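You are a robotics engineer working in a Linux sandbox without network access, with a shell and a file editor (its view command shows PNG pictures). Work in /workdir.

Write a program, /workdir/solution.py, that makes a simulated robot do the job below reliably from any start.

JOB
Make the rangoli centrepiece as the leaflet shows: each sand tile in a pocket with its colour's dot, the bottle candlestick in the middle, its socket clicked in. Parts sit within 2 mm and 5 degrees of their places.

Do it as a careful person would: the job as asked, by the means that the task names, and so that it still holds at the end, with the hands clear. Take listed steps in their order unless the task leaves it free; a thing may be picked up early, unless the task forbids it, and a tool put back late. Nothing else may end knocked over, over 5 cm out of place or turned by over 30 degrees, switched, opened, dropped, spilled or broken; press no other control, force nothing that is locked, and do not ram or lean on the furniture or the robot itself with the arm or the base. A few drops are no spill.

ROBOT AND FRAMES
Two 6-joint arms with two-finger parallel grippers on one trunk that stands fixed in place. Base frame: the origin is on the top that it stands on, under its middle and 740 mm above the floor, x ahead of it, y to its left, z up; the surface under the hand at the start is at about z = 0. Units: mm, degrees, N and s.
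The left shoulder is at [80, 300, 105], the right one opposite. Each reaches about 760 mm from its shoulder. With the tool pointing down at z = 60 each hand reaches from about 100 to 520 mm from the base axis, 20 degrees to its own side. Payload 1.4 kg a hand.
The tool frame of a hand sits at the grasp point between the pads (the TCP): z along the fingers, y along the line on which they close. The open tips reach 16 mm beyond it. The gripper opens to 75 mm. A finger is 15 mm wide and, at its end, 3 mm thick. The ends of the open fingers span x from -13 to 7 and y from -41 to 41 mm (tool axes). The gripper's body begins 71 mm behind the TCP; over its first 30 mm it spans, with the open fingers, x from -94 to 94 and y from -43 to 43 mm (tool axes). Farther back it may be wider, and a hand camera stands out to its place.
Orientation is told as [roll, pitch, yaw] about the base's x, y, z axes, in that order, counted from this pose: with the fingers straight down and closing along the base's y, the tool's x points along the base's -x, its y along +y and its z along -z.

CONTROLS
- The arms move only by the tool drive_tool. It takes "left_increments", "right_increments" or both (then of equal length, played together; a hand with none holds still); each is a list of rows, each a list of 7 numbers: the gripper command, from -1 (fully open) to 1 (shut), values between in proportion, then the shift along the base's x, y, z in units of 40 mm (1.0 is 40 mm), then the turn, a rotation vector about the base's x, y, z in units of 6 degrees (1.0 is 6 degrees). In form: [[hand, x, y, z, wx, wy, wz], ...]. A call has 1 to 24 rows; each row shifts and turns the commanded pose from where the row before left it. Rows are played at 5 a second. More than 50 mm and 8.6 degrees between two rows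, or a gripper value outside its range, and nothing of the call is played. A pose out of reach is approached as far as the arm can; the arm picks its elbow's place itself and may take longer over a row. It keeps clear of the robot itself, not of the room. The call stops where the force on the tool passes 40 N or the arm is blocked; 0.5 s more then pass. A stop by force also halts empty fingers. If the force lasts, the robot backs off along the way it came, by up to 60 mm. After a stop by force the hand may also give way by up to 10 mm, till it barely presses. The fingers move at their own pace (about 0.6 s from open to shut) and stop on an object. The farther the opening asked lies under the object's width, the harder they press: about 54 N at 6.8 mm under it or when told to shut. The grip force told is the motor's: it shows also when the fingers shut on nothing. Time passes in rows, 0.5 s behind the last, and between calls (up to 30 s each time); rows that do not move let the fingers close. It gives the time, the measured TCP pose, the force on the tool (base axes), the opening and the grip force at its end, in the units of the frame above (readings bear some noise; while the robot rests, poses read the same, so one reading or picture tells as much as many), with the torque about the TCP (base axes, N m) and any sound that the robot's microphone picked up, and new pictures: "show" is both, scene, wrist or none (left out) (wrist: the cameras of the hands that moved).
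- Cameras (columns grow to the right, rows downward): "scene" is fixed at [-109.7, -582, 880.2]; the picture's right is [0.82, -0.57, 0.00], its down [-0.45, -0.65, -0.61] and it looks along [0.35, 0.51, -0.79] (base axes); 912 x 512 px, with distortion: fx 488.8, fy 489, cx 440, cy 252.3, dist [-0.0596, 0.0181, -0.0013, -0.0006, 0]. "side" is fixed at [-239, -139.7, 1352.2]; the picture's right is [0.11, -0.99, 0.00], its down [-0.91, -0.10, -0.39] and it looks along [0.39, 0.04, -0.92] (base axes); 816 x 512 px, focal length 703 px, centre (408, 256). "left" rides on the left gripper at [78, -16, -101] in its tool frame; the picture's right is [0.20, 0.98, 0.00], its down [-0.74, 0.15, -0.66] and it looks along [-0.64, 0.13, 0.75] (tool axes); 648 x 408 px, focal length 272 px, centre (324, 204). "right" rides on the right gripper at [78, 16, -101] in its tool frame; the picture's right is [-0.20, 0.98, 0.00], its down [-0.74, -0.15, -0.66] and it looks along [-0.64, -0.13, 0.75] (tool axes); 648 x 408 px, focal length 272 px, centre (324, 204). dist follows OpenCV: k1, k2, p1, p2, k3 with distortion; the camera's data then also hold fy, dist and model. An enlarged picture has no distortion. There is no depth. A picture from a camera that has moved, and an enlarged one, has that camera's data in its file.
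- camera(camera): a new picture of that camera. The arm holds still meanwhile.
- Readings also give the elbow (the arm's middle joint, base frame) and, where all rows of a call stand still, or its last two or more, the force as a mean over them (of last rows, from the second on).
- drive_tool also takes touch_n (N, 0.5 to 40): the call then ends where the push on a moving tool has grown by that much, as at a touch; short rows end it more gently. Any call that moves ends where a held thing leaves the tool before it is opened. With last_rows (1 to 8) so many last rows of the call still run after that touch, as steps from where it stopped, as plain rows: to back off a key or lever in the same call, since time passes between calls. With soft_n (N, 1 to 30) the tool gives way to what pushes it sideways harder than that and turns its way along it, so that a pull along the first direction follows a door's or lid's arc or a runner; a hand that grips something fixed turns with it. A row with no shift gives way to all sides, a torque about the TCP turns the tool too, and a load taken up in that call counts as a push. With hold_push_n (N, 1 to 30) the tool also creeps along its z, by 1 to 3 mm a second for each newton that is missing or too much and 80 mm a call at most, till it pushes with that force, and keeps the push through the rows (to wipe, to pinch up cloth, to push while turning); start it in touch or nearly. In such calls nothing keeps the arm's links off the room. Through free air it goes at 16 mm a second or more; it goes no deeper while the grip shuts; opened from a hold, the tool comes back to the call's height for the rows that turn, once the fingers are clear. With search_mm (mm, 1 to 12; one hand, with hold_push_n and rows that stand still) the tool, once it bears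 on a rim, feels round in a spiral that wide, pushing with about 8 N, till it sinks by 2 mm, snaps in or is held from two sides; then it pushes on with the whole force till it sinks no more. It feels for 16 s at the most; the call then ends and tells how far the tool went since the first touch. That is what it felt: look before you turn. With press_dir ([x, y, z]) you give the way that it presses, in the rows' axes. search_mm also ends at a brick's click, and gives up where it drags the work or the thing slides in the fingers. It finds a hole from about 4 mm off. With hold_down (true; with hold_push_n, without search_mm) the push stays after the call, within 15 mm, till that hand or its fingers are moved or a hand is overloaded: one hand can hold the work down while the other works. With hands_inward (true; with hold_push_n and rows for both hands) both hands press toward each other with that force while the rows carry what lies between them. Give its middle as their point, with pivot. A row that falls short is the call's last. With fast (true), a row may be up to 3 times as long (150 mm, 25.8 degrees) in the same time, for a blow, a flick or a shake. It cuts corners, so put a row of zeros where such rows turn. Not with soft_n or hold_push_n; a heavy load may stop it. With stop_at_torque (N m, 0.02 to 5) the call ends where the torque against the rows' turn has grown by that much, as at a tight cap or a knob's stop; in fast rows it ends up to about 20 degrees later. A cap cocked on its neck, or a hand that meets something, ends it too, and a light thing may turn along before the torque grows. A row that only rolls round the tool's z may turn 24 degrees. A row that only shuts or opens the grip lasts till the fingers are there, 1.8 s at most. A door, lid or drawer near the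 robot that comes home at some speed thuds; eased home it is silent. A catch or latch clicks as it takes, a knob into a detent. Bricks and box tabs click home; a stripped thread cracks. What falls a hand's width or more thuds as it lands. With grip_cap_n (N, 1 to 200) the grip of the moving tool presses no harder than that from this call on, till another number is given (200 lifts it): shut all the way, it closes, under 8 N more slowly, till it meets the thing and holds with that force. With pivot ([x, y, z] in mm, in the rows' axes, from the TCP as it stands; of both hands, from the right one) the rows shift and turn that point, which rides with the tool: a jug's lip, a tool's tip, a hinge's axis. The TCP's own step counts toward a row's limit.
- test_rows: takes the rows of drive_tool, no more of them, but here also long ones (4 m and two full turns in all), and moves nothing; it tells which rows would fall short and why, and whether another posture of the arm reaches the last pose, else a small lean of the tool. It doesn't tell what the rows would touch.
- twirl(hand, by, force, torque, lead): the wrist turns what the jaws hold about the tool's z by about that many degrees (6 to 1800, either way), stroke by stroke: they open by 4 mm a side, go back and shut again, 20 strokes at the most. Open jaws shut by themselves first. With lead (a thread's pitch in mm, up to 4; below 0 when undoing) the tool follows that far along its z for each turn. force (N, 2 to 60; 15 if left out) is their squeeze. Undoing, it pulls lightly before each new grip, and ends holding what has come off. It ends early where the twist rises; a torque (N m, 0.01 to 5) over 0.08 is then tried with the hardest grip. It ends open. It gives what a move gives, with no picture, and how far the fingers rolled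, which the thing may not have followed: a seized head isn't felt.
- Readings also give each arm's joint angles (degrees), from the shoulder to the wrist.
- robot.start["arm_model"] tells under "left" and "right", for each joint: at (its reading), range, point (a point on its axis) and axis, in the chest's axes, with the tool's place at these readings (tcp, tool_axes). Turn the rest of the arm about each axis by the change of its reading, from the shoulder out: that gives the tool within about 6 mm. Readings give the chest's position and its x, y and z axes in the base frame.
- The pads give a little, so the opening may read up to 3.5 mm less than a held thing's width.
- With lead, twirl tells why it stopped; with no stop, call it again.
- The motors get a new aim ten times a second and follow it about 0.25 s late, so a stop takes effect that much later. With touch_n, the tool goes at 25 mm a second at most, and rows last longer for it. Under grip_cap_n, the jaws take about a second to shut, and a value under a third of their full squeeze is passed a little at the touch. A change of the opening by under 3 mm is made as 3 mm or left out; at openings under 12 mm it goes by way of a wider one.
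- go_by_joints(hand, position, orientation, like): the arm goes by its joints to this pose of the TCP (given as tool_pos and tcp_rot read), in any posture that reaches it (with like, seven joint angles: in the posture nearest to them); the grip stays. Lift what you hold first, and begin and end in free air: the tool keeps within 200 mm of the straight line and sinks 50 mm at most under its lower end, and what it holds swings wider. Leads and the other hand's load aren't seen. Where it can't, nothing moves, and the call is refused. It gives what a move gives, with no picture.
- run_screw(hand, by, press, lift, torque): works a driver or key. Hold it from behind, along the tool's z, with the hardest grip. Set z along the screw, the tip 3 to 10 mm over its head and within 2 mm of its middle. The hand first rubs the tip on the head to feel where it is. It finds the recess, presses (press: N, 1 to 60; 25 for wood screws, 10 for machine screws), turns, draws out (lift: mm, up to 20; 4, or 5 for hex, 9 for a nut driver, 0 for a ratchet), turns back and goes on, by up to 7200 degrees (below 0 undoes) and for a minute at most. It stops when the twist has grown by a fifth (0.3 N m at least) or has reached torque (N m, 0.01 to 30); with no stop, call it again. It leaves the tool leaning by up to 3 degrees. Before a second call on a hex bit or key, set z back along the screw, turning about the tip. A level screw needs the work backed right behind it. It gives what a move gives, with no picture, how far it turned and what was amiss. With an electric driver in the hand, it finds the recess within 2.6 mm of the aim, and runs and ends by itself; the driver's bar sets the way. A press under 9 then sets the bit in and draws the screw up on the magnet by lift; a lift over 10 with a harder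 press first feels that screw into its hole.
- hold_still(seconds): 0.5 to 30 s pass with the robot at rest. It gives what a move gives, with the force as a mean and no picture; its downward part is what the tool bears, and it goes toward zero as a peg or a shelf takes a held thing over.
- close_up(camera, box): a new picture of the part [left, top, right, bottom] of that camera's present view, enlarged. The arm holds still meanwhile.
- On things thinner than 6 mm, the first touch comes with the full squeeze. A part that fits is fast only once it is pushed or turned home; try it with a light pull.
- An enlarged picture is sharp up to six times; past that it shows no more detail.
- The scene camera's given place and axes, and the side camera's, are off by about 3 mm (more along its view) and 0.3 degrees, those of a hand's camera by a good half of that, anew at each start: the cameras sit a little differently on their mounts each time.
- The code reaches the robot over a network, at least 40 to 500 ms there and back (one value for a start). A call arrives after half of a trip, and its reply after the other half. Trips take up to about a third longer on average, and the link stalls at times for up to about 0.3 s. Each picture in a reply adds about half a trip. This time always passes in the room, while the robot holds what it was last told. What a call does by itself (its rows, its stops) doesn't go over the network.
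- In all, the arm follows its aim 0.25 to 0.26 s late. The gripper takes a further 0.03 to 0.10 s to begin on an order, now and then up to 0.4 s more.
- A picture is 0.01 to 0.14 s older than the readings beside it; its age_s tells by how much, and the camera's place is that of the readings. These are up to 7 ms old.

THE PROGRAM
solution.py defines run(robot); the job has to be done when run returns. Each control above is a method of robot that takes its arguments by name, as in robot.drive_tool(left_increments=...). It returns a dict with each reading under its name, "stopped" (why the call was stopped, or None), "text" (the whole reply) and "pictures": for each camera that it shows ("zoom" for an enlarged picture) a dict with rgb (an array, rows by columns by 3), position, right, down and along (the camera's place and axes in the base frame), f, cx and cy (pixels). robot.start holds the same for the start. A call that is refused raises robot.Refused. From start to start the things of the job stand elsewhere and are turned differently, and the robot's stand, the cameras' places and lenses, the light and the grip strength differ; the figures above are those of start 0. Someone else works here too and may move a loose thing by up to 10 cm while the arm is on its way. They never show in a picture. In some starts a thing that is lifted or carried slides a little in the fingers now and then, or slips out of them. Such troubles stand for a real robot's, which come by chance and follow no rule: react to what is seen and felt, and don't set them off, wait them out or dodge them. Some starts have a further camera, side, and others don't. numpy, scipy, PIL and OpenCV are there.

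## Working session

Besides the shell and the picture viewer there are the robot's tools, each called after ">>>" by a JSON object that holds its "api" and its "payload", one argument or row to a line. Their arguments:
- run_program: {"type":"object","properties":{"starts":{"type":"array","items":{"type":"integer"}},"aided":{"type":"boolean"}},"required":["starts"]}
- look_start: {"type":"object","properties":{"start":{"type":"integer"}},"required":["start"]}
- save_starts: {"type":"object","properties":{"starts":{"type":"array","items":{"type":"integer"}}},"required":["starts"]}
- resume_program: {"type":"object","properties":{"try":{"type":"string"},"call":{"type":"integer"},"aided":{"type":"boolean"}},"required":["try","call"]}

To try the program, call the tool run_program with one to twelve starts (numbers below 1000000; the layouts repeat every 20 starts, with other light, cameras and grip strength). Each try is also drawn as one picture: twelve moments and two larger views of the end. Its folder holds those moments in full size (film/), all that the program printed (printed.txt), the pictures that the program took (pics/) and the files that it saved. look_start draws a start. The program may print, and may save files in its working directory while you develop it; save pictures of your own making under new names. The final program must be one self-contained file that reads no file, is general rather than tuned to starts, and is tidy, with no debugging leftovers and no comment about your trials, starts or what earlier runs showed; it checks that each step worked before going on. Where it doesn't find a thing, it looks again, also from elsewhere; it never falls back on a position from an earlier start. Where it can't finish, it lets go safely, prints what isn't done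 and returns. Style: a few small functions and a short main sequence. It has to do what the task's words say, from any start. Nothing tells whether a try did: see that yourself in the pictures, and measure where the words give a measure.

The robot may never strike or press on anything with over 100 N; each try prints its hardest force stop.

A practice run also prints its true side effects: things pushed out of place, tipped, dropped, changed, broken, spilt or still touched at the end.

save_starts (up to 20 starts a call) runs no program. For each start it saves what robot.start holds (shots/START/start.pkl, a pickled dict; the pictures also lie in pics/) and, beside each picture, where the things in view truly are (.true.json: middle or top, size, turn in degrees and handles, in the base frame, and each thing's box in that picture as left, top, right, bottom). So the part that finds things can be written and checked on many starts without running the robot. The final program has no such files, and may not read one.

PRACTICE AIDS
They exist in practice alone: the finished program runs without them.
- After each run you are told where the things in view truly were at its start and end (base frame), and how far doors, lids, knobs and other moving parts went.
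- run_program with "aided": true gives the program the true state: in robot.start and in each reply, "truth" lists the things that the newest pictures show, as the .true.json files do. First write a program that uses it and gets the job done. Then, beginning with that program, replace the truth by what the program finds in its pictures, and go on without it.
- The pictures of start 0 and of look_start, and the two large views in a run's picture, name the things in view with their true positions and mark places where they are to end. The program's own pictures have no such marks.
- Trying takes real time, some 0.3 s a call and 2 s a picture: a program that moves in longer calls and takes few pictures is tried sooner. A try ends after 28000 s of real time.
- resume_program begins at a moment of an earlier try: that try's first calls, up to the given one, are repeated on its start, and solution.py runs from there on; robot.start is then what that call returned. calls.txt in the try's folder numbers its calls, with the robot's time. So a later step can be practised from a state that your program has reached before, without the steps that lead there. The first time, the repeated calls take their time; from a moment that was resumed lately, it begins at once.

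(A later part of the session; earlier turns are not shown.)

View /workdir/v/a.png

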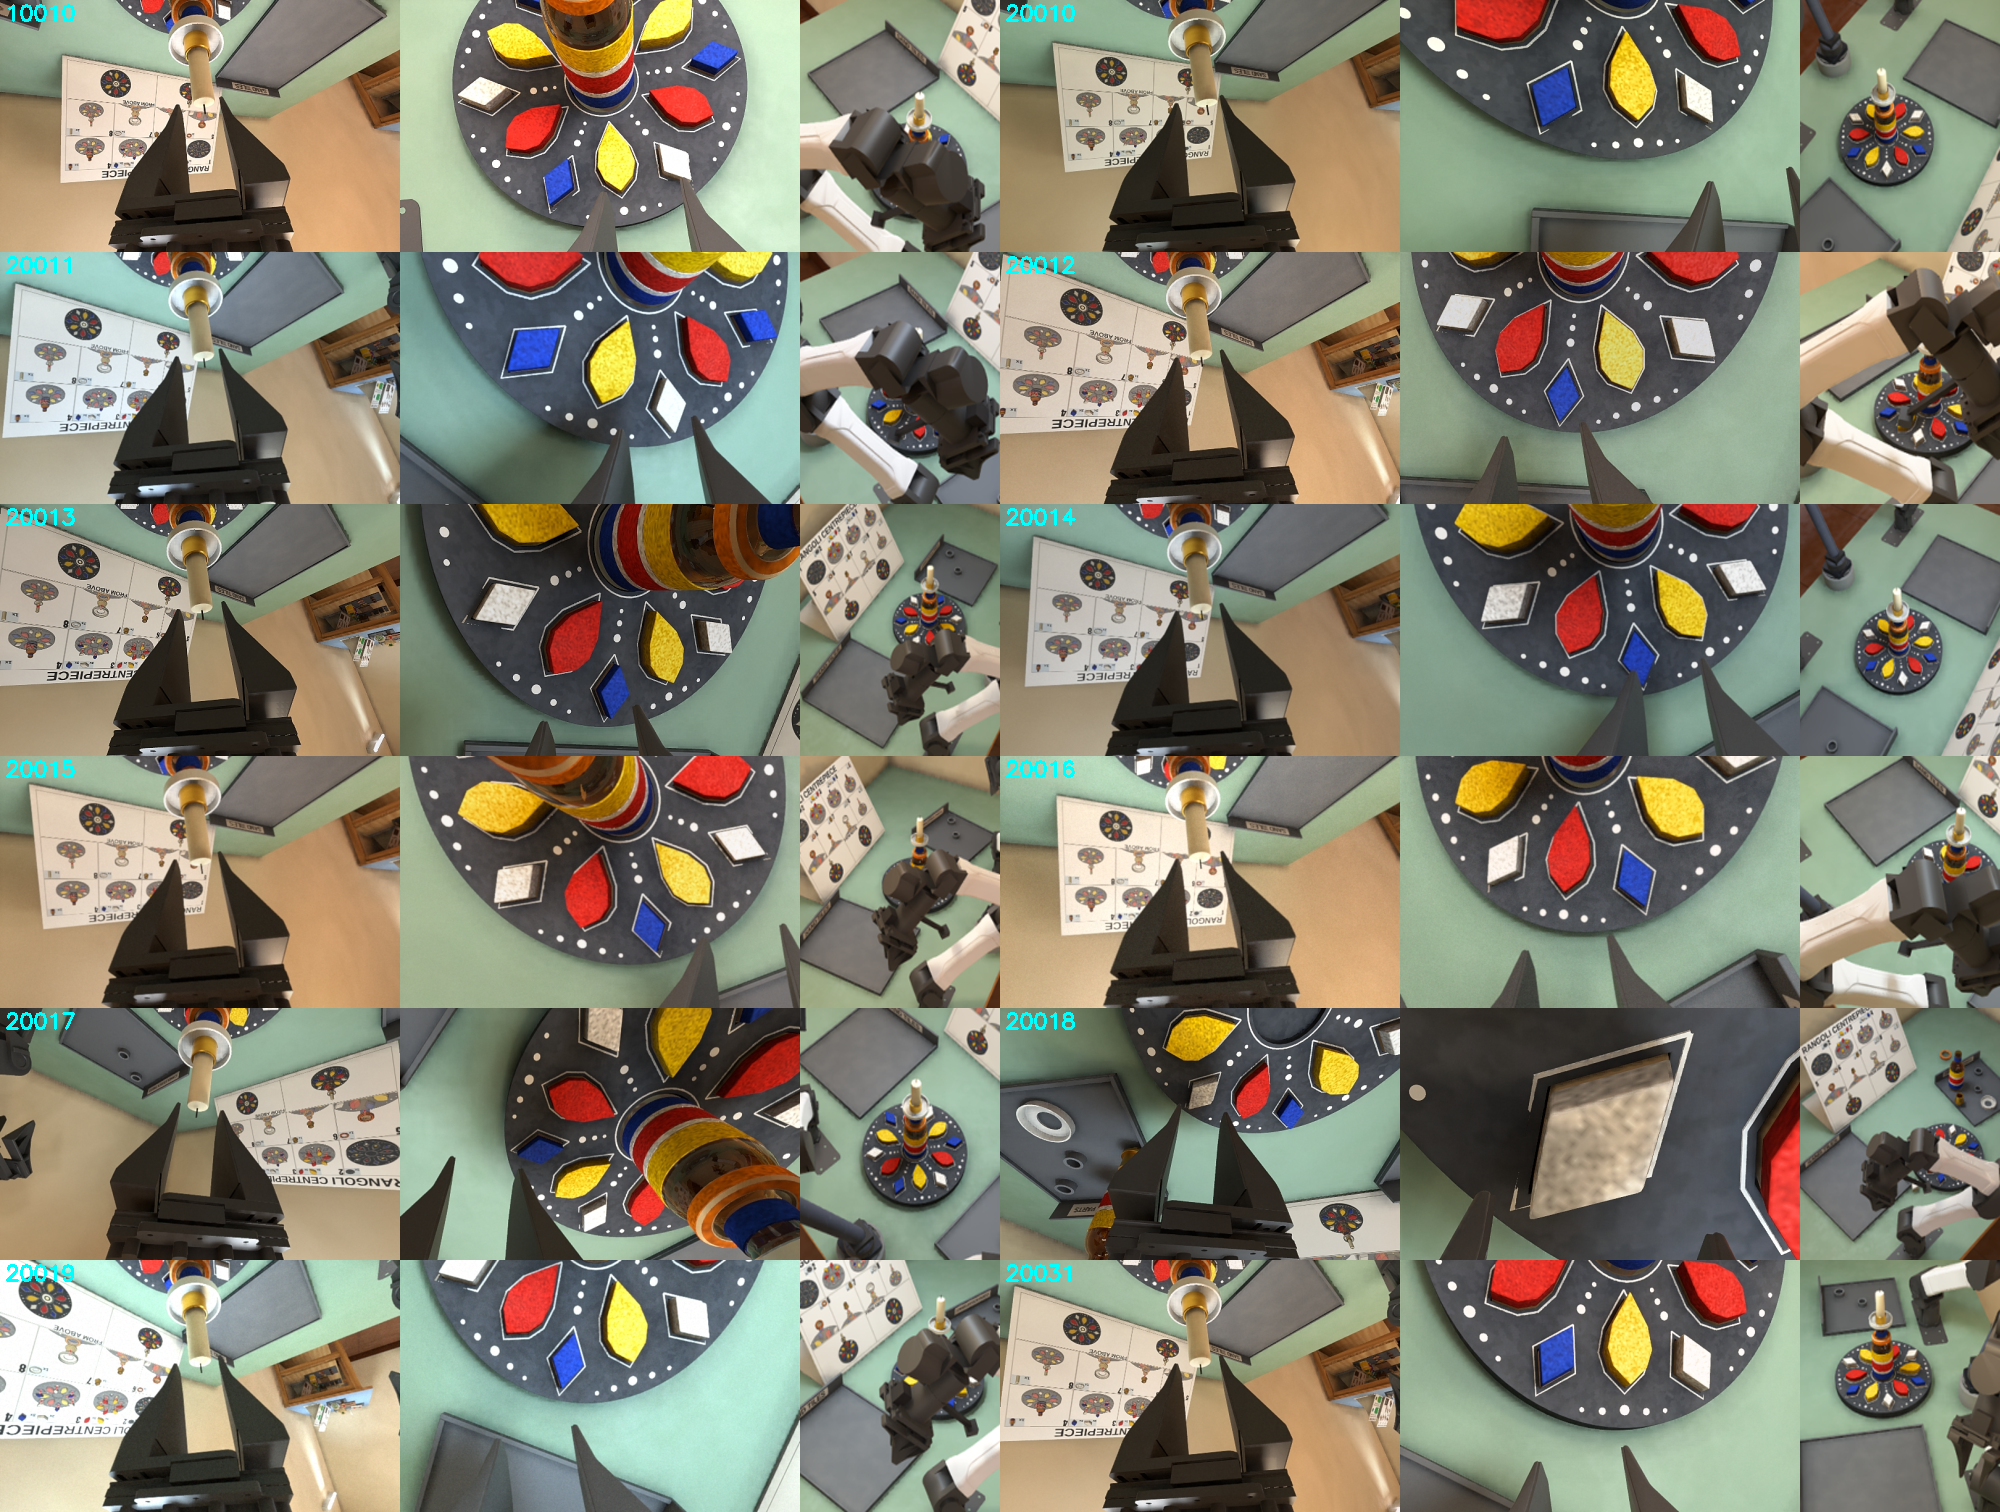

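>>> {"api": "run_program", "payload": {
  "starts": [20018,30000,30001,30002,30004,30005,30006,30007,30008,30009,30017,30018]
}}

```text
start 20018: the program ran to its end; ended at 1091 s after 592 calls; force stops 0; side effects: none; picture: runs/046_start20018/film.png
truly, at the start (base frame, mm): rangoli slate middle [236.0, -20.0, 10.0], turned 0.0 degrees; red petal tile middle [257.0, 319.0, 15.0], turned -8.0 degrees; yellow petal tile middle [349.0, 261.0, 15.0], turned 172.0 degrees; red petal tile middle [441.0, 319.0, 15.0], turned 9.0 degrees; yellow petal tile middle [258.0, 183.0, 15.0], turned 159.0 degrees; red petal tile middle [349.0, 377.0, 15.0], turned 9.0 degrees; yellow petal tile middle [441.0, 203.0, 15.0], turned -8.0 degrees; blue diamond tile middle [358.0, 190.0, 15.0], turned -112.0 degrees; white diamond tile middle [257.0, 377.0, 15.0], turned 6.0 degrees; blue diamond tile middle [441.0, 261.0, 15.0], turned 6.0 degrees; white diamond tile middle [192.0, 156.0, 9.0], turned 107.0 degrees; blue diamond tile middle [349.0, 319.0, 15.0], turned 6.0 degrees; white diamond tile middle [422.0, 376.0, 15.0], turned 176.0 degrees; striped stubby bottle middle [365.0, -251.0, 81.0], turned -101.0 degrees; orange neck ring middle [495.0, -343.0, 6.0], turned 171.0 degrees; drip dish middle [224.0, -272.0, 12.0], turned 58.0 degrees
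truly, at the end (base frame, mm): rangoli slate middle [236.0, -20.0, 10.0], turned 0.0 degrees; red petal tile middle [175.0, -55.0, 23.0], turned -150.0 degrees; yellow petal tile middle [176.0, 15.0, 23.0], turned 150.0 degrees; red petal tile middle [237.0, 50.0, 23.0], turned 90.0 degrees; yellow petal tile middle [235.0, -90.0, 23.0], turned -90.0 degrees; red petal tile middle [297.0, -56.0, 23.0], turned -30.0 degrees; yellow petal tile middle [297.0, 15.0, 23.0], turned 30.0 degrees; blue diamond tile middle [331.0, -21.0, 23.0], turned 0.0 degrees; white diamond tile middle [284.0, 62.0, 23.0], turned -120.0 degrees; blue diamond tile middle [188.0, -102.0, 23.0], turned -120.0 degrees; white diamond tile middle [283.0, -102.0, 23.0], turned 120.0 degrees; blue diamond tile middle [189.0, 63.0, 23.0], turned -60.0 degrees; white diamond tile middle [141.0, -19.0, 23.0], turned 180.0 degrees; striped stubby bottle middle [237.0, -20.0, 89.0], turned -56.0 degrees; orange neck ring middle [237.0, -21.0, 128.0], turned -129.0 degrees; drip dish middle [237.0, -21.0, 174.0], turned 59.0 degrees

start 30000: the program ran to its end; ended at 1431 s after 913 calls; force stops 0; side effects: none; picture: runs/046_start30000/film.png
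truly, at the start (base frame, mm): rangoli slate middle [241.0, -96.0, 10.0], turned 93.0 degrees; red petal tile middle [257.0, 219.0, 15.0], turned -8.0 degrees; yellow petal tile middle [336.0, 154.0, 15.0], turned 28.0 degrees; red petal tile middle [441.0, 219.0, 15.0], turned 9.0 degrees; yellow petal tile middle [288.0, 96.0, 15.0], turned -10.0 degrees; red petal tile middle [320.0, 281.0, 15.0], turned -29.0 degrees; yellow petal tile middle [441.0, 103.0, 15.0], turned -8.0 degrees; blue diamond tile middle [362.0, 92.0, 15.0], turned 179.0 degrees; white diamond tile middle [189.0, 199.0, 9.0], turned 113.0 degrees; blue diamond tile middle [441.0, 161.0, 15.0], turned 6.0 degrees; white diamond tile middle [257.0, 161.0, 15.0], turned 3.0 degrees; blue diamond tile middle [179.0, 269.0, 9.0], turned -105.0 degrees; white diamond tile middle [419.0, 271.0, 15.0], turned -8.0 degrees; striped stubby bottle middle [344.0, -362.0, 81.0], turned -106.0 degrees; orange neck ring middle [471.0, -424.0, 6.0], turned -1.0 degrees; drip dish middle [224.0, -480.0, 12.0], turned 138.0 degrees
truly, at the end (base frame, mm): rangoli slate middle [285.0, -141.0, 10.0], turned 92.0 degrees; red petal tile middle [215.0, -144.0, 23.0], turned -178.0 degrees; yellow petal tile middle [356.0, -139.0, 23.0], turned 2.0 degrees; red petal tile middle [323.0, -201.0, 23.0], turned -58.0 degrees; yellow petal tile middle [252.0, -203.0, 23.0], turned -118.0 degrees; red petal tile middle [319.0, -79.0, 23.0], turned 62.0 degrees; yellow petal tile middle [249.0, -82.0, 23.0], turned 121.0 degrees; blue diamond tile middle [204.0, -192.0, 23.0], turned -148.0 degrees; white diamond tile middle [288.0, -237.0, 23.0], turned -88.0 degrees; blue diamond tile middle [283.0, -46.0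, 23.0], turned -88.0 degrees; white diamond tile middle [202.0, -97.0, 23.0], turned -28.0 degrees; blue diamond tile middle [369.0, -186.0, 23.0], turned 152.0 degrees; white diamond tile middle [366.0, -91.0, 23.0], turned 32.0 degrees; striped stubby bottle middle [286.0, -142.0, 89.0], turned -57.0 degrees; orange neck ring middle [285.0, -142.0, 128.0], turned 61.0 degrees; drip dish middle [287.0, -142.0, 174.0], turned 167.0 degrees
Trouble: the yellow petal does not go into its place
Trouble: the blue diamond does not go into its place
Trouble: the blue diamond does not go into its place
Trouble: the blue diamond does not go into its place
Trouble: the blue diamond does not go into its place
Trouble: the ring needs another grasp
Trouble: the candle does not sit right

start 30001: the program ran to its end; ended at 1032 s after 612 calls; force stops 0; side effects: none; picture: runs/046_start30001/film.png
truly, at the start (base frame, mm): rangoli slate middle [244.0, -106.0, 10.0], turned 88.0 degrees; red petal tile middle [180.0, 122.0, 9.0], turned -98.0 degrees; yellow petal tile middle [349.0, 161.0, 15.0], turned 172.0 degrees; red petal tile middle [441.0, 219.0, 15.0], turned 9.0 degrees; yellow petal tile middle [266.0, 115.0, 15.0], turned 127.0 degrees; red petal tile middle [349.0, 277.0, 15.0], turned 9.0 degrees; yellow petal tile middle [412.0, 92.0, 15.0], turned -124.0 degrees; blue diamond tile middle [339.0, 78.0, 15.0], turned -173.0 degrees; white diamond tile middle [257.0, 277.0, 15.0], turned 6.0 degrees; blue diamond tile middle [470.0, 7.0, 9.0], turned 100.0 degrees; white diamond tile middle [194.0, 193.0, 9.0], turned 60.0 degrees; blue diamond tile middle [349.0, 219.0, 15.0], turned 6.0 degrees; white diamond tile middle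 [441.0, 277.0, 15.0], turned -4.0 degrees; striped stubby bottle middle [497.0, -390.0, 75.0], turned -123.0 degrees; orange neck ring middle [266.0, -357.0, 12.0], turned 23.0 degrees; drip dish middle [230.0, -464.0, 12.0], turned -165.0 degrees
truly, at the end (base frame, mm): rangoli slate middle [244.0, -106.0, 10.0], turned 88.0 degrees; red petal tile middle [281.0, -47.0, 23.0], turned 58.0 degrees; yellow petal tile middle [314.0, -108.0, 23.0], turned -2.0 degrees; red petal tile middle [277.0, -168.0, 23.0], turned -62.0 degrees; yellow petal tile middle [211.0, -44.0, 23.0], turned 118.0 degrees; red petal tile middle [175.0, -103.0, 23.0], turned 178.0 degrees; yellow petal tile middle [207.0, -166.0, 23.0], turned -122.0 degrees; blue diamond tile middle [324.0, -157.0, 23.0], turned 148.0 degrees; white diamond tile middle [164.0, -55.0, 23.0], turned -32.0 degrees; blue diamond tile middle [160.0, -150.0, 23.0], turned 28.0 degrees; white diamond tile middle [240.0, -202.0, 23.0], turned -92.0 degrees; blue diamond tile middle [248.0, -11.0, 23.0], turned -92.0 degrees; white diamond tile middle [328.0, -62.0, 23.0], turned 27.0 degrees; striped stubby bottle middle [244.0, -106.0, 89.0], turned -66.0 degrees; orange neck ring middle [245.0, -105.0, 128.0], turned 93.0 degrees; drip dish middle [244.0, -106.0, 174.0], turned -123.0 degrees

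start 30002: the program ran to its end; ended at 1181 s after 612 calls; force stops 0; side effects: none; picture: runs/046_start30002/film.png
truly, at the start (base frame, mm): rangoli slate middle [369.0, -57.0, 10.0], turned 85.0 degrees; red petal tile middle [264.0, 263.0, 15.0], turned -8.0 degrees; yellow petal tile middle [356.0, 204.0, 15.0], turned 172.0 degrees; red petal tile middle [448.0, 261.0, 15.0], turned 9.0 degrees; yellow petal tile middle [264.0, 147.0, 15.0], turned 176.0 degrees; red petal tile middle [357.0, 320.0, 15.0], turned 9.0 degrees; yellow petal tile middle [448.0, 145.0, 15.0], turned -8.0 degrees; blue diamond tile middle [194.0, 65.0, 9.0], turned 86.0 degrees; white diamond tile middle [265.0, 321.0, 15.0], turned 6.0 degrees; blue diamond tile middle [448.0, 203.0, 15.0], turned 6.0 degrees; white diamond tile middle [201.0, 177.0, 9.0], turned 119.0 degrees; blue diamond tile middle [356.0, 262.0, 15.0], turned 6.0 degrees; white diamond tile middle [449.0, 319.0, 15.0], turned -4.0 degrees; striped stubby bottle middle [425.0, -288.0, 81.0], turned -90.0 degrees; orange neck ring middle [324.0, -277.0, 12.0], turned -21.0 degrees; drip dish middle [304.0, -401.0, 12.0], turned -90.0 degrees
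truly, at the end (base frame, mm): rangoli slate middle [369.0, -57.0, 10.0], turned 85.0 degrees; red petal tile middle [409.0, 1.0, 23.0], turned 55.0 degrees; yellow petal tile middle [340.0, 7.0, 23.0], turned 115.0 degrees; red petal tile middle [300.0, -51.0, 23.0], turned 175.0 degrees; yellow petal tile middle [329.0, -114.0, 23.0], turned -125.0 degrees; red petal tile middle [399.0, -121.0, 23.0], turned -65.0 degrees; yellow petal tile middle [439.0, -63.0, 23.0], turned -5.0 degrees; blue diamond tile middle [283.0, -97.0, 23.0], turned 25.0 degrees; white diamond tile middle [291.0, -2.0, 23.0], turned -35.0 degrees; blue diamond tile middle [447.0, -111.0, 23.0], turned -35.0 degrees; white diamond tile middle [455.0, -17.0, 23.0], turned 25.0 degrees; blue diamond tile middle [377.0, 38.0, 23.0], turned 85.0 degrees; white diamond tile middle [361.0, -152.0, 23.0], turned -95.0 degrees; striped stubby bottle middle [369.0, -56.0, 89.0], turned -51.0 degrees; orange neck ring middle [370.0, -57.0, 128.0], turned -42.0 degrees; drip dish middle [370.0, -56.0, 174.0], turned 26.0 degrees

start 30004: the program ran to its end; ended at 1092 s after 592 calls; force stops 0; side effects: none; picture: runs/046_start30004/film.png
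truly, at the start (base frame, mm): rangoli slate middle [269.0, -104.0, 10.0], turned -86.0 degrees; red petal tile middle [257.0, 214.0, 15.0], turned -4.0 degrees; yellow petal tile middle [353.0, 162.0, 15.0], turned 176.0 degrees; red petal tile middle [441.0, 226.0, 15.0], turned 13.0 degrees; yellow petal tile middle [265.0, 98.0, 15.0], turned 180.0 degrees; red petal tile middle [345.0, 278.0, 15.0], turned 13.0 degrees; yellow petal tile middle [448.0, 110.0, 15.0], turned -4.0 degrees; blue diamond tile middle [357.0, 104.0, 15.0], turned 7.0 degrees; white diamond tile middle [253.0, 272.0, 15.0], turned 10.0 degrees; blue diamond tile middle [515.0, 279.0, 9.0], turned 58.0 degrees; white diamond tile middle [261.0, 156.0, 15.0], turned 7.0 degrees; blue diamond tile middle [349.0, 220.0, 15.0], turned 10.0 degrees; white diamond tile middle [437.0, 284.0, 15.0], turned 0.0 degrees; striped stubby bottle middle [498.0, -389.0, 75.0], turned 41.0 degrees; orange neck ring middle [371.0, -342.0, 12.0], turned 1.0 degrees; drip dish middle [335.0, -439.0, 12.0], turned 38.0 degrees
truly, at the end (base frame, mm): rangoli slate middle [269.0, -104.0, 10.0], turned -86.0 degrees; red petal tile middle [230.0, -45.0, 23.0], turned 124.0 degrees; yellow petal tile middle [300.0, -40.0, 23.0], turned 64.0 degrees; red petal tile middle [238.0, -166.0, 23.0], turned -116.0 degrees; yellow petal tile middle [199.0, -108.0, 23.0], turned -176.0 degrees; red petal tile middle [339.0, -99.0, 23.0], turned 4.0 degrees; yellow petal tile middle [308.0, -162.0, 23.0], turned -56.0 degrees; blue diamond tile middle [348.0, -51.0, 23.0], turned -146.0 degrees; white diamond tile middle [190.0, -156.0, 23.0], turned 34.0 degrees; blue diamond tile middle [275.0, -198.0,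 23.0], turned -87.0 degrees; white diamond tile middle [263.0, -8.0, 23.0], turned -86.0 degrees; blue diamond tile middle [184.0, -61.0, 23.0], turned -26.0 degrees; white diamond tile middle [355.0, -146.0, 23.0], turned -26.0 degrees; striped stubby bottle middle [269.0, -104.0, 89.0], turned 106.0 degrees; orange neck ring middle [269.0, -105.0, 128.0], turned 51.0 degrees; drip dish middle [270.0, -104.0, 174.0], turned 118.0 degrees
Trouble: something has been moved

start 30005: the program ran to its end; ended at 969 s after 544 calls; force stops 0; side effects: none; picture: runs/046_start30005/film.png
truly, at the start (base frame, mm): rangoli slate middle [342.0, -46.0, 10.0], turned -90.0 degrees; red petal tile middle [257.0, 269.0, 15.0], turned -8.0 degrees; yellow petal tile middle [265.0, 332.0, 15.0], turned 83.0 degrees; red petal tile middle [458.0, 308.0, 15.0], turned -54.0 degrees; yellow petal tile middle [257.0, 153.0, 15.0], turned 176.0 degrees; red petal tile middle [363.0, 325.0, 15.0], turned 99.0 degrees; yellow petal tile middle [441.0, 153.0, 15.0], turned -8.0 degrees; blue diamond tile middle [349.0, 153.0, 15.0], turned 3.0 degrees; white diamond tile middle [191.0, 231.0, 9.0], turned -122.0 degrees; blue diamond tile middle [441.0, 211.0, 15.0], turned 6.0 degrees; white diamond tile middle [175.0, 166.0, 9.0], turned -76.0 degrees; blue diamond tile middle [349.0, 269.0, 15.0], turned 6.0 degrees; white diamond tile middle [519.0, 199.0, 9.0], turned 91.0 degrees; striped stubby bottle middle [345.0, -267.0, 81.0], turned -71.0 degrees; orange neck ring middle [228.0, -316.0, 12.0], turned 61.0 degrees; drip dish middle [277.0, -422.0, 12.0], turned 138.0 degrees
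truly, at the end (base frame, mm): rangoli slate middle [342.0, -46.0, 10.0], turned -90.0 degrees; red petal tile middle [306.0, -106.0, 23.0], turned -120.0 degrees; yellow petal tile middle [376.0, 15.0, 23.0], turned 60.0 degrees; red petal tile middle [412.0, -46.0, 23.0], turned 0.0 degrees; yellow petal tile middle [271.0, -45.0, 23.0], turned -180.0 degrees; red petal tile middle [307.0, 16.0, 23.0], turned 120.0 degrees; yellow petal tile middle [377.0, -106.0, 23.0], turned -60.0 degrees; blue diamond tile middle [260.0, 2.0, 23.0], turned -30.0 degrees; white diamond tile middle [424.0, -93.0, 23.0], turned 150.0 degrees; blue diamond tile middle [424.0, 2.0, 23.0], turned 30.0 degrees; white diamond tile middle [342.0, 50.0, 23.0], turned -90.0 degrees; blue diamond tile middle [342.0, -140.0, 23.0], turned -90.0 degrees; white diamond tile middle [260.0, -93.0, 23.0], turned 30.0 degrees; striped stubby bottle middle [342.0, -45.0, 89.0], turned -27.0 degrees; orange neck ring middle [342.0, -46.0, 128.0], turned 151.0 degrees; drip dish middle [343.0, -45.0, 174.0], turned -58.0 degrees

start 30006: the program ran to its end; ended at 1514 s after 585 calls; force stops 2, the hardest at 51 N; side effects: none; picture: runs/046_start30006/film.png
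truly, at the start (base frame, mm): rangoli slate middle [288.0, -57.0, 10.0], turned -96.0 degrees; red petal tile middle [259.0, 264.0, 15.0], turned -10.0 degrees; yellow petal tile middle [338.0, 190.0, 15.0], turned 6.0 degrees; red petal tile middle [443.0, 258.0, 15.0], turned 7.0 degrees; yellow petal tile middle [255.0, 148.0, 15.0], turned 174.0 degrees; red petal tile middle [353.0, 319.0, 15.0], turned 7.0 degrees; yellow petal tile middle [457.0, 124.0, 15.0], turned 6.0 degrees; blue diamond tile middle [332.0, 128.0, 15.0], turned 148.0 degrees; white diamond tile middle [261.0, 322.0, 15.0], turned 4.0 degrees; blue diamond tile middle [441.0, 200.0, 15.0], turned 4.0 degrees; white diamond tile middle [257.0, 206.0, 15.0], turned 1.0 degrees; blue diamond tile middle [351.0, 261.0, 15.0], turned 4.0 degrees; white diamond tile middle [445.0, 316.0, 15.0], turned -6.0 degrees; striped stubby bottle middle [341.0, -342.0, 81.0], turned 90.0 degrees; orange neck ring middle [245.0, -301.0, 12.0], turned -33.0 degrees; drip dish middle [473.0, -371.0, 6.0], turned 128.0 degrees
truly, at the end (base frame, mm): rangoli slate middle [288.0, -57.0, 10.0], turned -96.0 degrees; red petal tile middle [259.0, 264.0, 15.0], turned -10.0 degrees; yellow petal tile middle [338.0, 190.0, 15.0], turned 6.0 degrees; red petal tile middle [443.0, 258.0, 15.0], turned 7.0 degrees; yellow petal tile middle [255.0, 148.0, 15.0], turned 174.0 degrees; red petal tile middle [353.0, 319.0, 15.0], turned 7.0 degrees; yellow petal tile middle [457.0, 124.0, 15.0], turned 6.0 degrees; blue diamond tile middle [332.0, 128.0, 15.0], turned 148.0 degrees; white diamond tile middle [261.0, 322.0, 15.0], turned 4.0 degrees; blue diamond tile middle [441.0, 200.0, 15.0], turned 4.0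 degrees; white diamond tile middle [257.0, 206.0, 15.0], turned 1.0 degrees; blue diamond tile middle [351.0, 261.0, 15.0], turned 4.0 degrees; white diamond tile middle [445.0, 316.0, 15.0], turned -6.0 degrees; striped stubby bottle middle [341.0, -342.0, 81.0], turned 90.0 degrees; orange neck ring middle [245.0, -301.0, 12.0], turned -33.0 degrees; drip dish middle [473.0, -371.0, 6.0], turned 128.0 degrees
Trouble: not found: ring, dish
Trouble: not found: ring, dish
Trouble: not found: ring, dish, candle
Not done: yellow petal, red petal, yellow petal, red petal, yellow petal, red petal, white diamond, blue diamond, white diamond, blue diamond, white diamond, blue diamond, bottle, ring, socket, dish, candle

start 30007: the program ran to its end; ended at 1235 s after 633 calls; force stops 0; side effects: none; picture: runs/046_start30007/film.png
truly, at the start (base frame, mm): rangoli slate middle [322.0, -228.0, 10.0], turned -89.0 degrees; red petal tile middle [257.0, 119.0, 15.0], turned -8.0 degrees; yellow petal tile middle [349.0, 61.0, 15.0], turned 172.0 degrees; red petal tile middle [441.0, 119.0, 15.0], turned 9.0 degrees; yellow petal tile middle [238.0, -19.0, 15.0], turned 174.0 degrees; red petal tile middle [349.0, 177.0, 15.0], turned 9.0 degrees; yellow petal tile middle [441.0, 3.0, 15.0], turned -8.0 degrees; blue diamond tile middle [349.0, 3.0, 15.0], turned 3.0 degrees; white diamond tile middle [257.0, 177.0, 15.0], turned 6.0 degrees; blue diamond tile middle [486.0, -75.0, 9.0], turned 133.0 degrees; white diamond tile middle [264.0, 36.0, 15.0], turned 120.0 degrees; blue diamond tile middle [349.0, 119.0, 15.0], turned 6.0 degrees; white diamond tile middle [441.0, 177.0, 15.0], turned -4.0 degrees; striped stubby bottle middle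 [516.0, -509.0, 75.0], turned -118.0 degrees; orange neck ring middle [233.0, -486.0, 12.0], turned 133.0 degrees; drip dish middle [250.0, -586.0, 12.0], turned -92.0 degrees
truly, at the end (base frame, mm): rangoli slate middle [322.0, -228.0, 10.0], turned -89.0 degrees; red petal tile middle [286.0, -168.0, 23.0], turned 121.0 degrees; yellow petal tile middle [357.0, -289.0, 23.0], turned -60.0 degrees; red petal tile middle [392.0, -227.0, 23.0], turned 1.0 degrees; yellow petal tile middle [252.0, -229.0, 23.0], turned -179.0 degrees; red petal tile middle [288.0, -289.0, 23.0], turned -120.0 degrees; yellow petal tile middle [356.0, -167.0, 23.0], turned 61.0 degrees; blue diamond tile middle [323.0, -323.0, 23.0], turned -89.0 degrees; white diamond tile middle [321.0, -133.0, 23.0], turned -89.0 degrees; blue diamond tile middle [404.0, -179.0, 23.0], turned -149.0 degrees; white diamond tile middle [405.0, -275.0, 23.0], turned -29.0 degrees; blue diamond tile middle [239.0, -182.0, 23.0], turned -29.0 degrees; white diamond tile middle [240.0, -276.0, 23.0], turned 31.0 degrees; striped stubby bottle middle [322.0, -228.0, 89.0], turned -71.0 degrees; orange neck ring middle [322.0, -229.0, 128.0], turned 165.0 degrees; drip dish middle [323.0, -229.0, 174.0], turned -60.0 degrees

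start 30008: the program ran to its end; ended at 908 s after 511 calls; force stops 0; side effects: none; picture: runs/046_start30008/film.png
truly, at the start (base frame, mm): rangoli slate middle [275.0, -218.0, 10.0], turned 87.0 degrees; red petal tile middle [257.0, 119.0, 15.0], turned -8.0 degrees; yellow petal tile middle [349.0, 61.0, 15.0], turned 172.0 degrees; red petal tile middle [447.0, 140.0, 15.0], turned 89.0 degrees; yellow petal tile middle [265.0, 10.0, 15.0], turned 22.0 degrees; red petal tile middle [337.0, 134.0, 15.0], turned -83.0 degrees; yellow petal tile middle [427.0, -2.0, 15.0], turned 75.0 degrees; blue diamond tile middle [473.0, -100.0, 9.0], turned -174.0 degrees; white diamond tile middle [235.0, 181.0, 15.0], turned 94.0 degrees; blue diamond tile middle [441.0, 61.0, 15.0], turned 6.0 degrees; white diamond tile middle [257.0, 61.0, 15.0], turned 3.0 degrees; blue diamond tile middle [347.0, 9.0, 15.0], turned 29.0 degrees; white diamond tile middle [144.0, 84.0, 9.0], turned -103.0 degrees; striped stubby bottle middle [379.0, -501.0, 81.0], turned -24.0 degrees; orange neck ring middle [262.0, -458.0, 12.0], turned -92.0 degrees; drip dish middle [303.0, -587.0, 12.0], turned -75.0 degrees
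truly, at the end (base frame, mm): rangoli slate middle [275.0, -218.0, 10.0], turned 87.0 degrees; red petal tile middle [314.0, -160.0, 23.0], turned 57.0 degrees; yellow petal tile middle [237.0, -276.0, 23.0], turned -123.0 degrees; red petal tile middle [307.0, -281.0, 23.0], turned -63.0 degrees; yellow petal tile middle [345.0, -222.0, 23.0], turned -3.0 degrees; red petal tile middle [206.0, -214.0, 23.0], turned 177.0 degrees; yellow petal tile middle [244.0, -155.0, 23.0], turned 116.0 degrees; blue diamond tile middle [281.0, -123.0, 23.0], turned -93.0 degrees; white diamond tile middle [270.0, -312.0, 23.0], turned 87.0 degrees; blue diamond tile middle [190.0, -260.0, 23.0], turned -153.0 degrees; white diamond tile middle [196.0, -166.0, 23.0], turned -33.0 degrees; blue diamond tile middle [355.0, -271.0, 23.0], turned -33.0 degrees; white diamond tile middle [361.0, -175.0, 23.0], turned -154.0 degrees; striped stubby bottle middle [276.0, -218.0, 89.0], turned 31.0 degrees; orange neck ring middle [276.0, -218.0, 128.0], turned -6.0 degrees; drip dish middle [277.0, -217.0, 174.0], turned 11.0 degrees

start 30009: the program ran to its end; ended at 1142 s after 665 calls; force stops 0; side effects: none; picture: runs/046_start30009/film.png
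truly, at the start (base frame, mm): rangoli slate middle [290.0, -115.0, 10.0], turned -87.0 degrees; red petal tile middle [238.0, 224.0, 15.0], turned -22.0 degrees; yellow petal tile middle [349.0, 161.0, 15.0], turned 172.0 degrees; red petal tile middle [467.0, 212.0, 15.0], turned 136.0 degrees; yellow petal tile middle [257.0, 103.0, 15.0], turned 176.0 degrees; red petal tile middle [349.0, 277.0, 15.0], turned 9.0 degrees; yellow petal tile middle [430.0, 96.0, 15.0], turned 35.0 degrees; blue diamond tile middle [349.0, 103.0, 15.0], turned 3.0 degrees; white diamond tile middle [257.0, 277.0, 15.0], turned 6.0 degrees; blue diamond tile middle [471.0, -2.0, 9.0], turned 147.0 degrees; white diamond tile middle [257.0, 161.0, 15.0], turned 3.0 degrees; blue diamond tile middle [321.0, 216.0, 15.0], turned 54.0 degrees; white diamond tile middle [441.0, 277.0, 15.0], turned -4.0 degrees; striped stubby bottle middle [387.0, -409.0, 81.0], turned -28.0 degrees; orange neck ring middle [223.0, -379.0, 12.0], turned -26.0 degrees; drip dish middle [294.0, -480.0, 12.0], turned -179.0 degrees
truly, at the end (base frame, mm): rangoli slate middle [290.0, -115.0, 10.0], turned -87.0 degrees; red petal tile middle [258.0, -177.0, 23.0], turned -117.0 degrees; yellow petal tile middle [322.0, -52.0, 23.0], turned 63.0 degrees; red petal tile middle [252.0, -56.0, 23.0], turned 123.0 degrees; yellow petal tile middle [221.0, -118.0, 23.0], turned -177.0 degrees; red petal tile middle [360.0, -111.0, 23.0], turned 3.0 degrees; yellow petal tile middle [328.0, -173.0, 23.0], turned -57.0 degrees; blue diamond tile middle [370.0, -63.0, 23.0], turned 33.0 degrees; white diamond tile middle [211.0, -166.0, 23.0], turned -147.0 degrees; blue diamond tile middle [295.0, -210.0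, 23.0], turned 93.0 degrees; white diamond tile middle [285.0, -20.0, 23.0], turned -87.0 degrees; blue diamond tile middle [206.0, -72.0, 23.0], turned -27.0 degrees; white diamond tile middle [375.0, -158.0, 23.0], turned -27.0 degrees; striped stubby bottle middle [291.0, -115.0, 89.0], turned 23.0 degrees; orange neck ring middle [291.0, -115.0, 128.0], turned -7.0 degrees; drip dish middle [291.0, -115.0, 174.0], turned -103.0 degrees
Trouble: the slate has not stood still

start 30017: the program ran to its end; ended at 1013 s after 559 calls; force stops 0; side effects: none; picture: runs/046_start30017/film.png
truly, at the start (base frame, mm): rangoli slate middle [231.0, 91.0, 10.0], turned 87.0 degrees; red petal tile middle [222.0, 411.0, 15.0], turned -2.0 degrees; yellow petal tile middle [320.0, 363.0, 15.0], turned 178.0 degrees; red petal tile middle [405.0, 430.0, 15.0], turned 15.0 degrees; yellow petal tile middle [234.0, 296.0, 15.0], turned -178.0 degrees; red petal tile middle [308.0, 478.0, 15.0], turned 15.0 degrees; yellow petal tile middle [417.0, 314.0, 15.0], turned -2.0 degrees; blue diamond tile middle [325.0, 305.0, 15.0], turned 9.0 degrees; white diamond tile middle [207.0, 472.0, 15.0], turned -23.0 degrees; blue diamond tile middle [411.0, 372.0, 15.0], turned 12.0 degrees; white diamond tile middle [228.0, 354.0, 15.0], turned 9.0 degrees; blue diamond tile middle [314.0, 421.0, 15.0], turned 12.0 degrees; white diamond tile middle [489.0, 206.0, 9.0], turned -93.0 degrees; striped stubby bottle middle [311.0, -134.0, 81.0], turned -87.0 degrees; orange neck ring middle [470.0, -192.0, 6.0], turned 77.0 degrees; drip dish middle [197.0, -255.0, 12.0], turned -87.0 degrees
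truly, at the end (base frame, mm): rangoli slate middle [231.0, 91.0, 10.0], turned 87.0 degrees; red petal tile middle [162.0, 95.0, 23.0], turned 177.0 degrees; yellow petal tile middle [301.0, 88.0, 23.0], turned -2.0 degrees; red petal tile middle [269.0, 150.0, 23.0], turned 57.0 degrees; yellow petal tile middle [200.0, 154.0, 23.0], turned 117.0 degrees; red petal tile middle [263.0, 29.0, 23.0], turned -63.0 degrees; yellow petal tile middle [193.0, 33.0, 23.0], turned -123.0 degrees; blue diamond tile middle [311.0, 40.0, 23.0], turned -33.0 degrees; white diamond tile middle [152.0, 143.0, 23.0], turned 146.0 degrees; blue diamond tile middle [147.0, 48.0, 23.0], turned -153.0 degrees; white diamond tile middle [226.0, -3.0, 23.0], turned -93.0 degrees; blue diamond tile middle [236.0, 187.0, 23.0], turned -93.0 degrees; white diamond tile middle [316.0, 135.0, 23.0], turned 27.0 degrees; striped stubby bottle middle [232.0, 91.0, 89.0], turned -47.0 degrees; orange neck ring middle [232.0, 91.0, 128.0], turned 132.0 degrees; drip dish middle [232.0, 91.0, 174.0], turned -46.0 degrees
Trouble: the dish does not sit right

start 30018: the program ran to its end; ended at 1040 s after 559 calls; force stops 0; side effects: none; picture: runs/046_start30018/film.png
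truly, at the start (base frame, mm): rangoli slate middle [236.0, -20.0, 10.0], turned 0.0 degrees; red petal tile middle [257.0, 319.0, 15.0], turned -8.0 degrees; yellow petal tile middle [349.0, 261.0, 15.0], turned 172.0 degrees; red petal tile middle [441.0, 319.0, 15.0], turned 9.0 degrees; yellow petal tile middle [258.0, 183.0, 15.0], turned 159.0 degrees; red petal tile middle [349.0, 377.0, 15.0], turned 9.0 degrees; yellow petal tile middle [441.0, 203.0, 15.0], turned -8.0 degrees; blue diamond tile middle [358.0, 190.0, 15.0], turned -112.0 degrees; white diamond tile middle [257.0, 377.0, 15.0], turned 6.0 degrees; blue diamond tile middle [441.0, 261.0, 15.0], turned 6.0 degrees; white diamond tile middle [192.0, 156.0, 9.0], turned 107.0 degrees; blue diamond tile middle [349.0, 319.0, 15.0], turned 6.0 degrees; white diamond tile middle [422.0, 376.0, 15.0], turned 176.0 degrees; striped stubby bottle middle [365.0, -251.0, 81.0], turned -101.0 degrees; orange neck ring middle [495.0, -343.0, 6.0], turned 171.0 degrees; drip dish middle [224.0, -272.0, 12.0], turned 58.0 degrees
truly, at the end (base frame, mm): rangoli slate middle [236.0, -20.0, 10.0], turned 0.0 degrees; red petal tile middle [176.0, -54.0, 23.0], turned -151.0 degrees; yellow petal tile middle [176.0, 16.0, 23.0], turned 150.0 degrees; red petal tile middle [237.0, 50.0, 23.0], turned 90.0 degrees; yellow petal tile middle [297.0, 14.0, 23.0], turned 30.0 degrees; red petal tile middle [297.0, -56.0, 23.0], turned -30.0 degrees; yellow petal tile middle [236.0, -90.0, 23.0], turned -90.0 degrees; blue diamond tile middle [188.0, -101.0, 23.0], turned -120.0 degrees; white diamond tile middle [285.0, 62.0, 23.0], turned -120.0 degrees; blue diamond tile middle [332.0, -21.0, 23.0],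 turned 0.0 degrees; white diamond tile middle [283.0, -102.0, 23.0], turned 120.0 degrees; blue diamond tile middle [190.0, 63.0, 23.0], turned -60.0 degrees; white diamond tile middle [142.0, -19.0, 23.0], turned 180.0 degrees; striped stubby bottle middle [237.0, -20.0, 89.0], turned -57.0 degrees; orange neck ring middle [237.0, -20.0, 128.0], turned -130.0 degrees; drip dish middle [237.0, -20.0, 174.0], turned 163.0 degrees
```

```bash
cd /workdir; cat > dev/wides.py <<'EOF'
import glob,sys,os,cv2,numpy as np
r=sys.argv[1];a,b=int(sys.argv[2]),int(sys.argv[3]);ims=[]
for f in sorted(glob.glob(f'/workdir/runs/{r}/pics/*.png'),key=lambda f:int(os.path.basename(f).split('_')[0])):
    n=int(os.path.basename(f).split('_')[0])
    if a<=n<=b:
        im=cv2.resize(cv2.imread(f),(280,176),interpolation=cv2.INTER_AREA);cv2.putText(im,os.path.basename(f)[:-4],(5,20),0,.6,(255,255,0),2);ims.append(im)
while len(ims)%7: ims.append(ims[0]*0)
cv2.imwrite('/workdir/v/a.png',np.vstack([np.hstack(ims[k:k+7]) for k in range(0,len(ims),7)]))
EOF
python dev/wides.py 046_start30006 1 160; grep -n -v -E 'drive_tool$|camera$|close_up$' runs/046_start30006/calls.txt | head
```

```text
(no output)
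```

View /workdir/v/a.png

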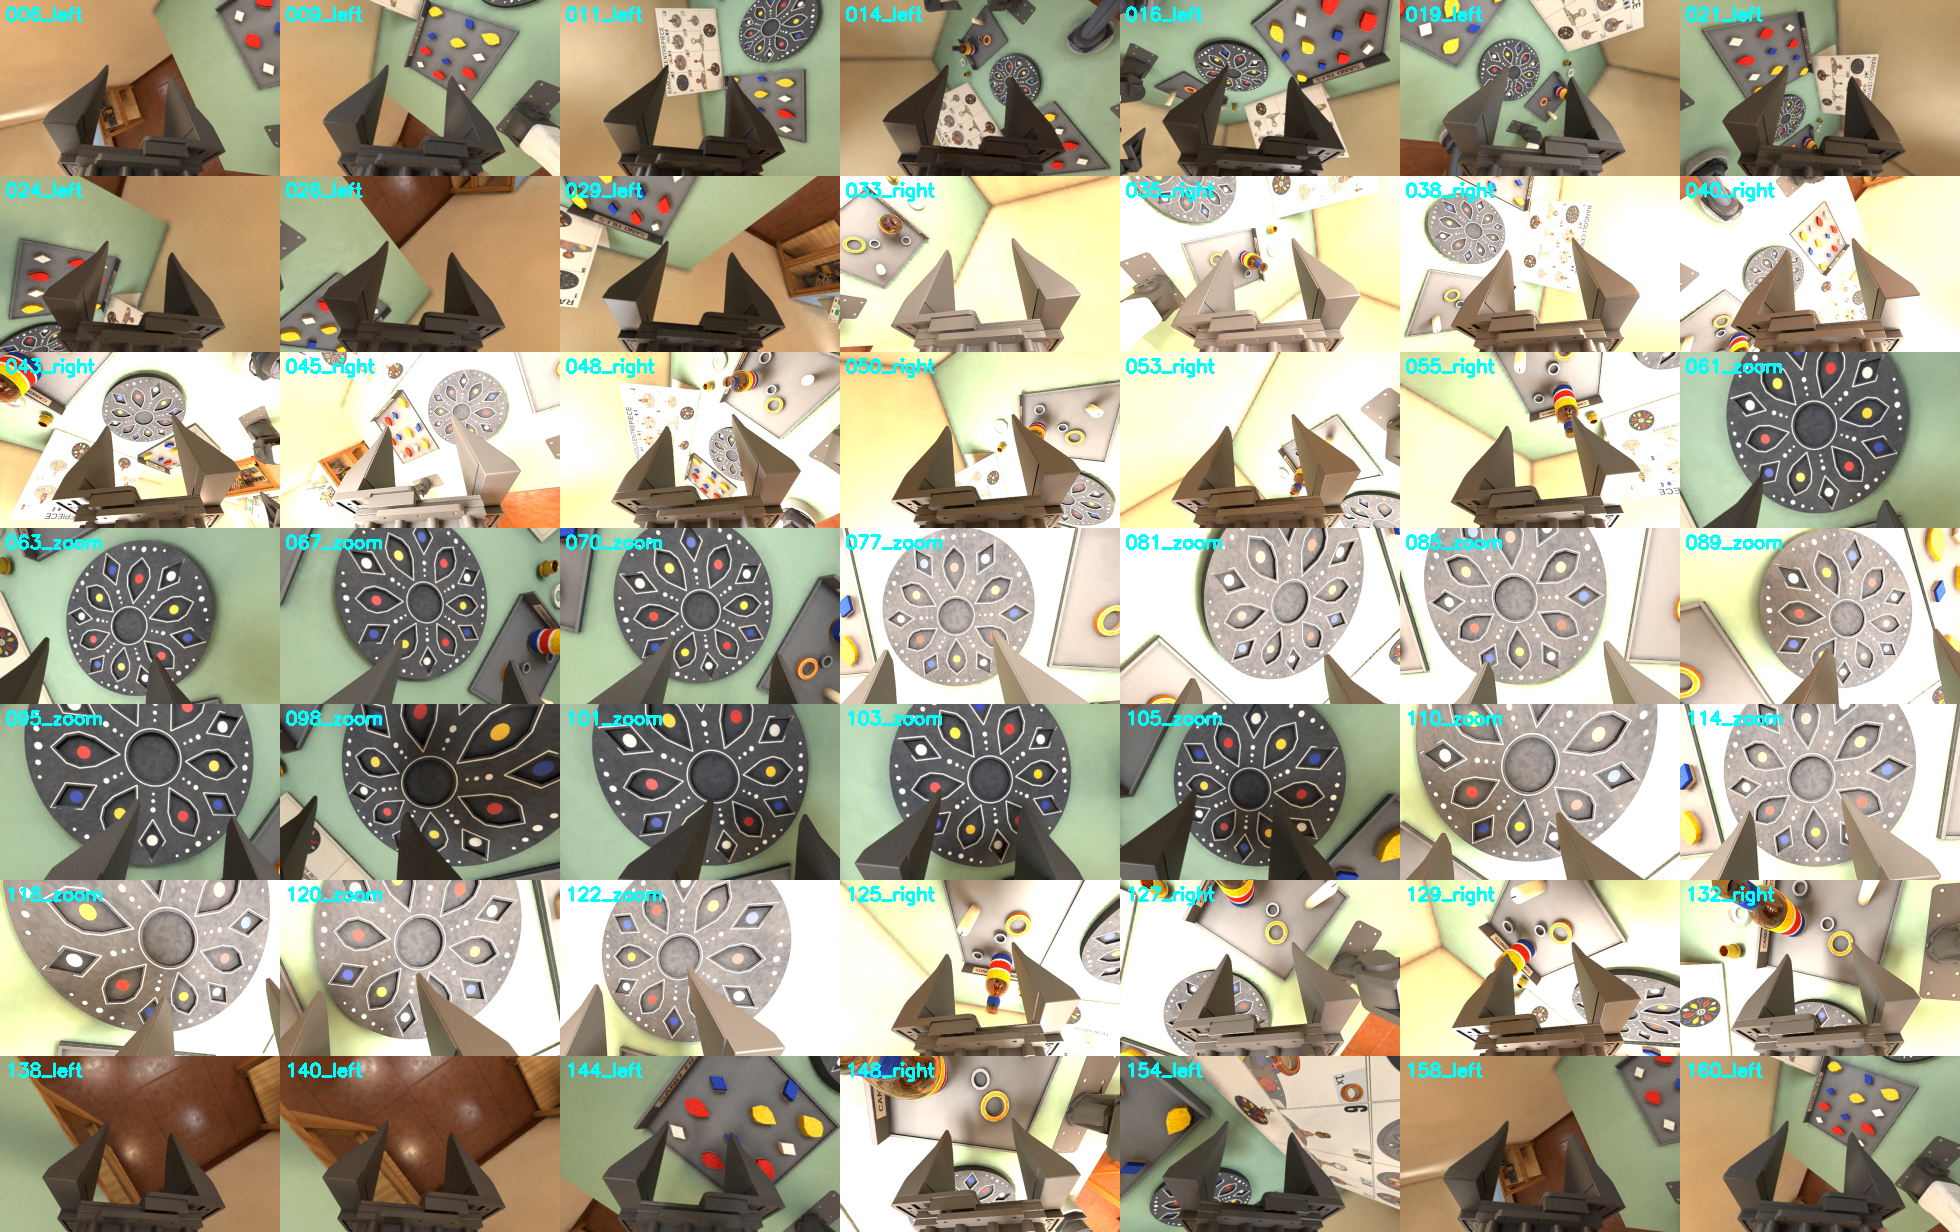

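View /workdir/runs/046_start30006/film.png

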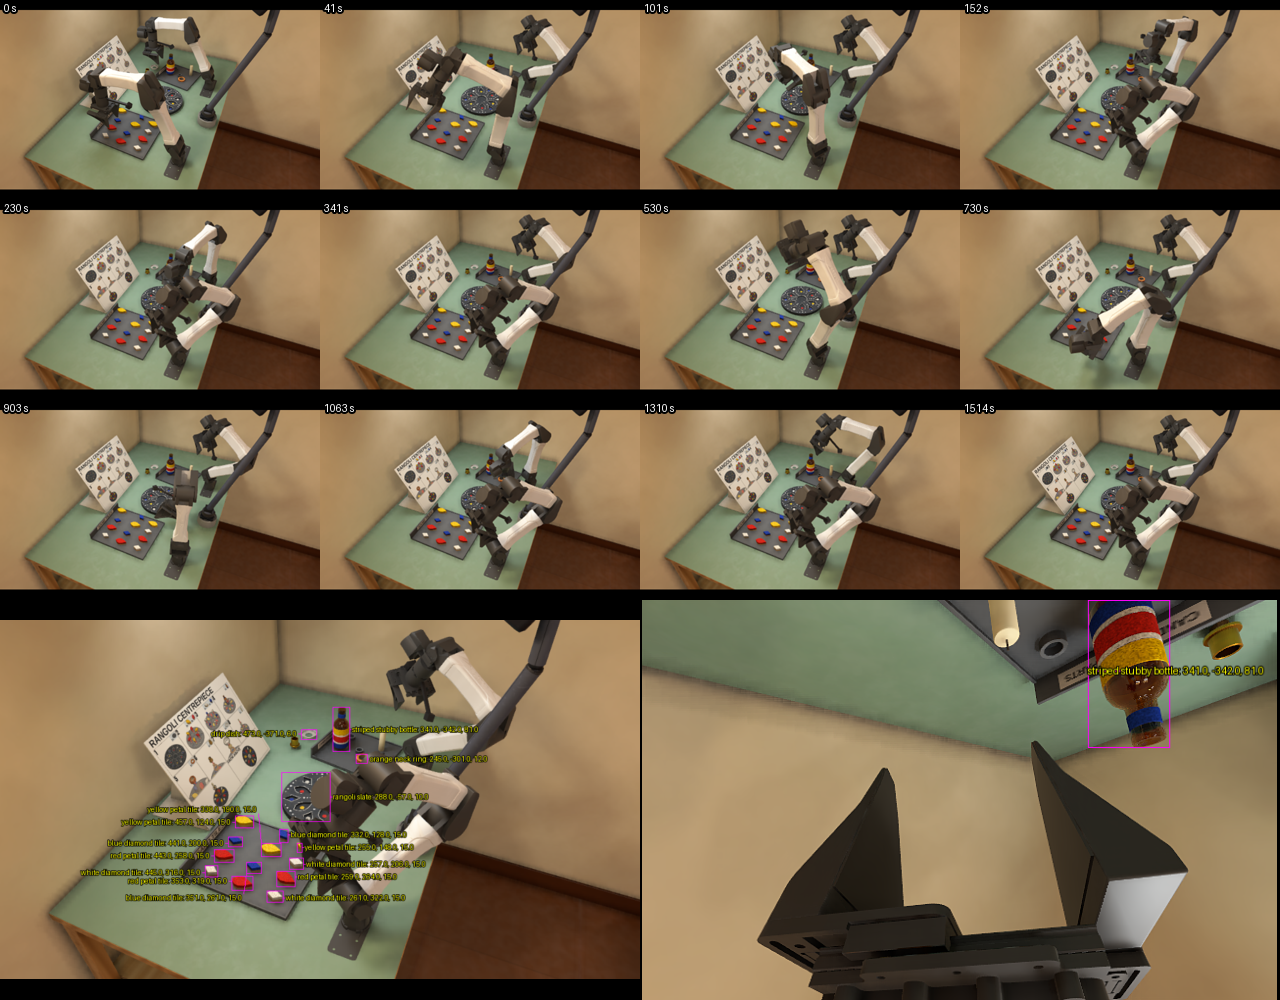

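>>> {"api": "save_starts", "payload": {
  "starts": [30006,30000]
}}

```text
shots/30006: start.pkl, pics/000_scene.true.json, pics/000_right.true.json, pics/000_left.true.json, pics/000_side.true.json
shots/30000: start.pkl, pics/000_scene.true.json, pics/000_right.true.json, pics/000_left.true.json, pics/000_side.true.json
```

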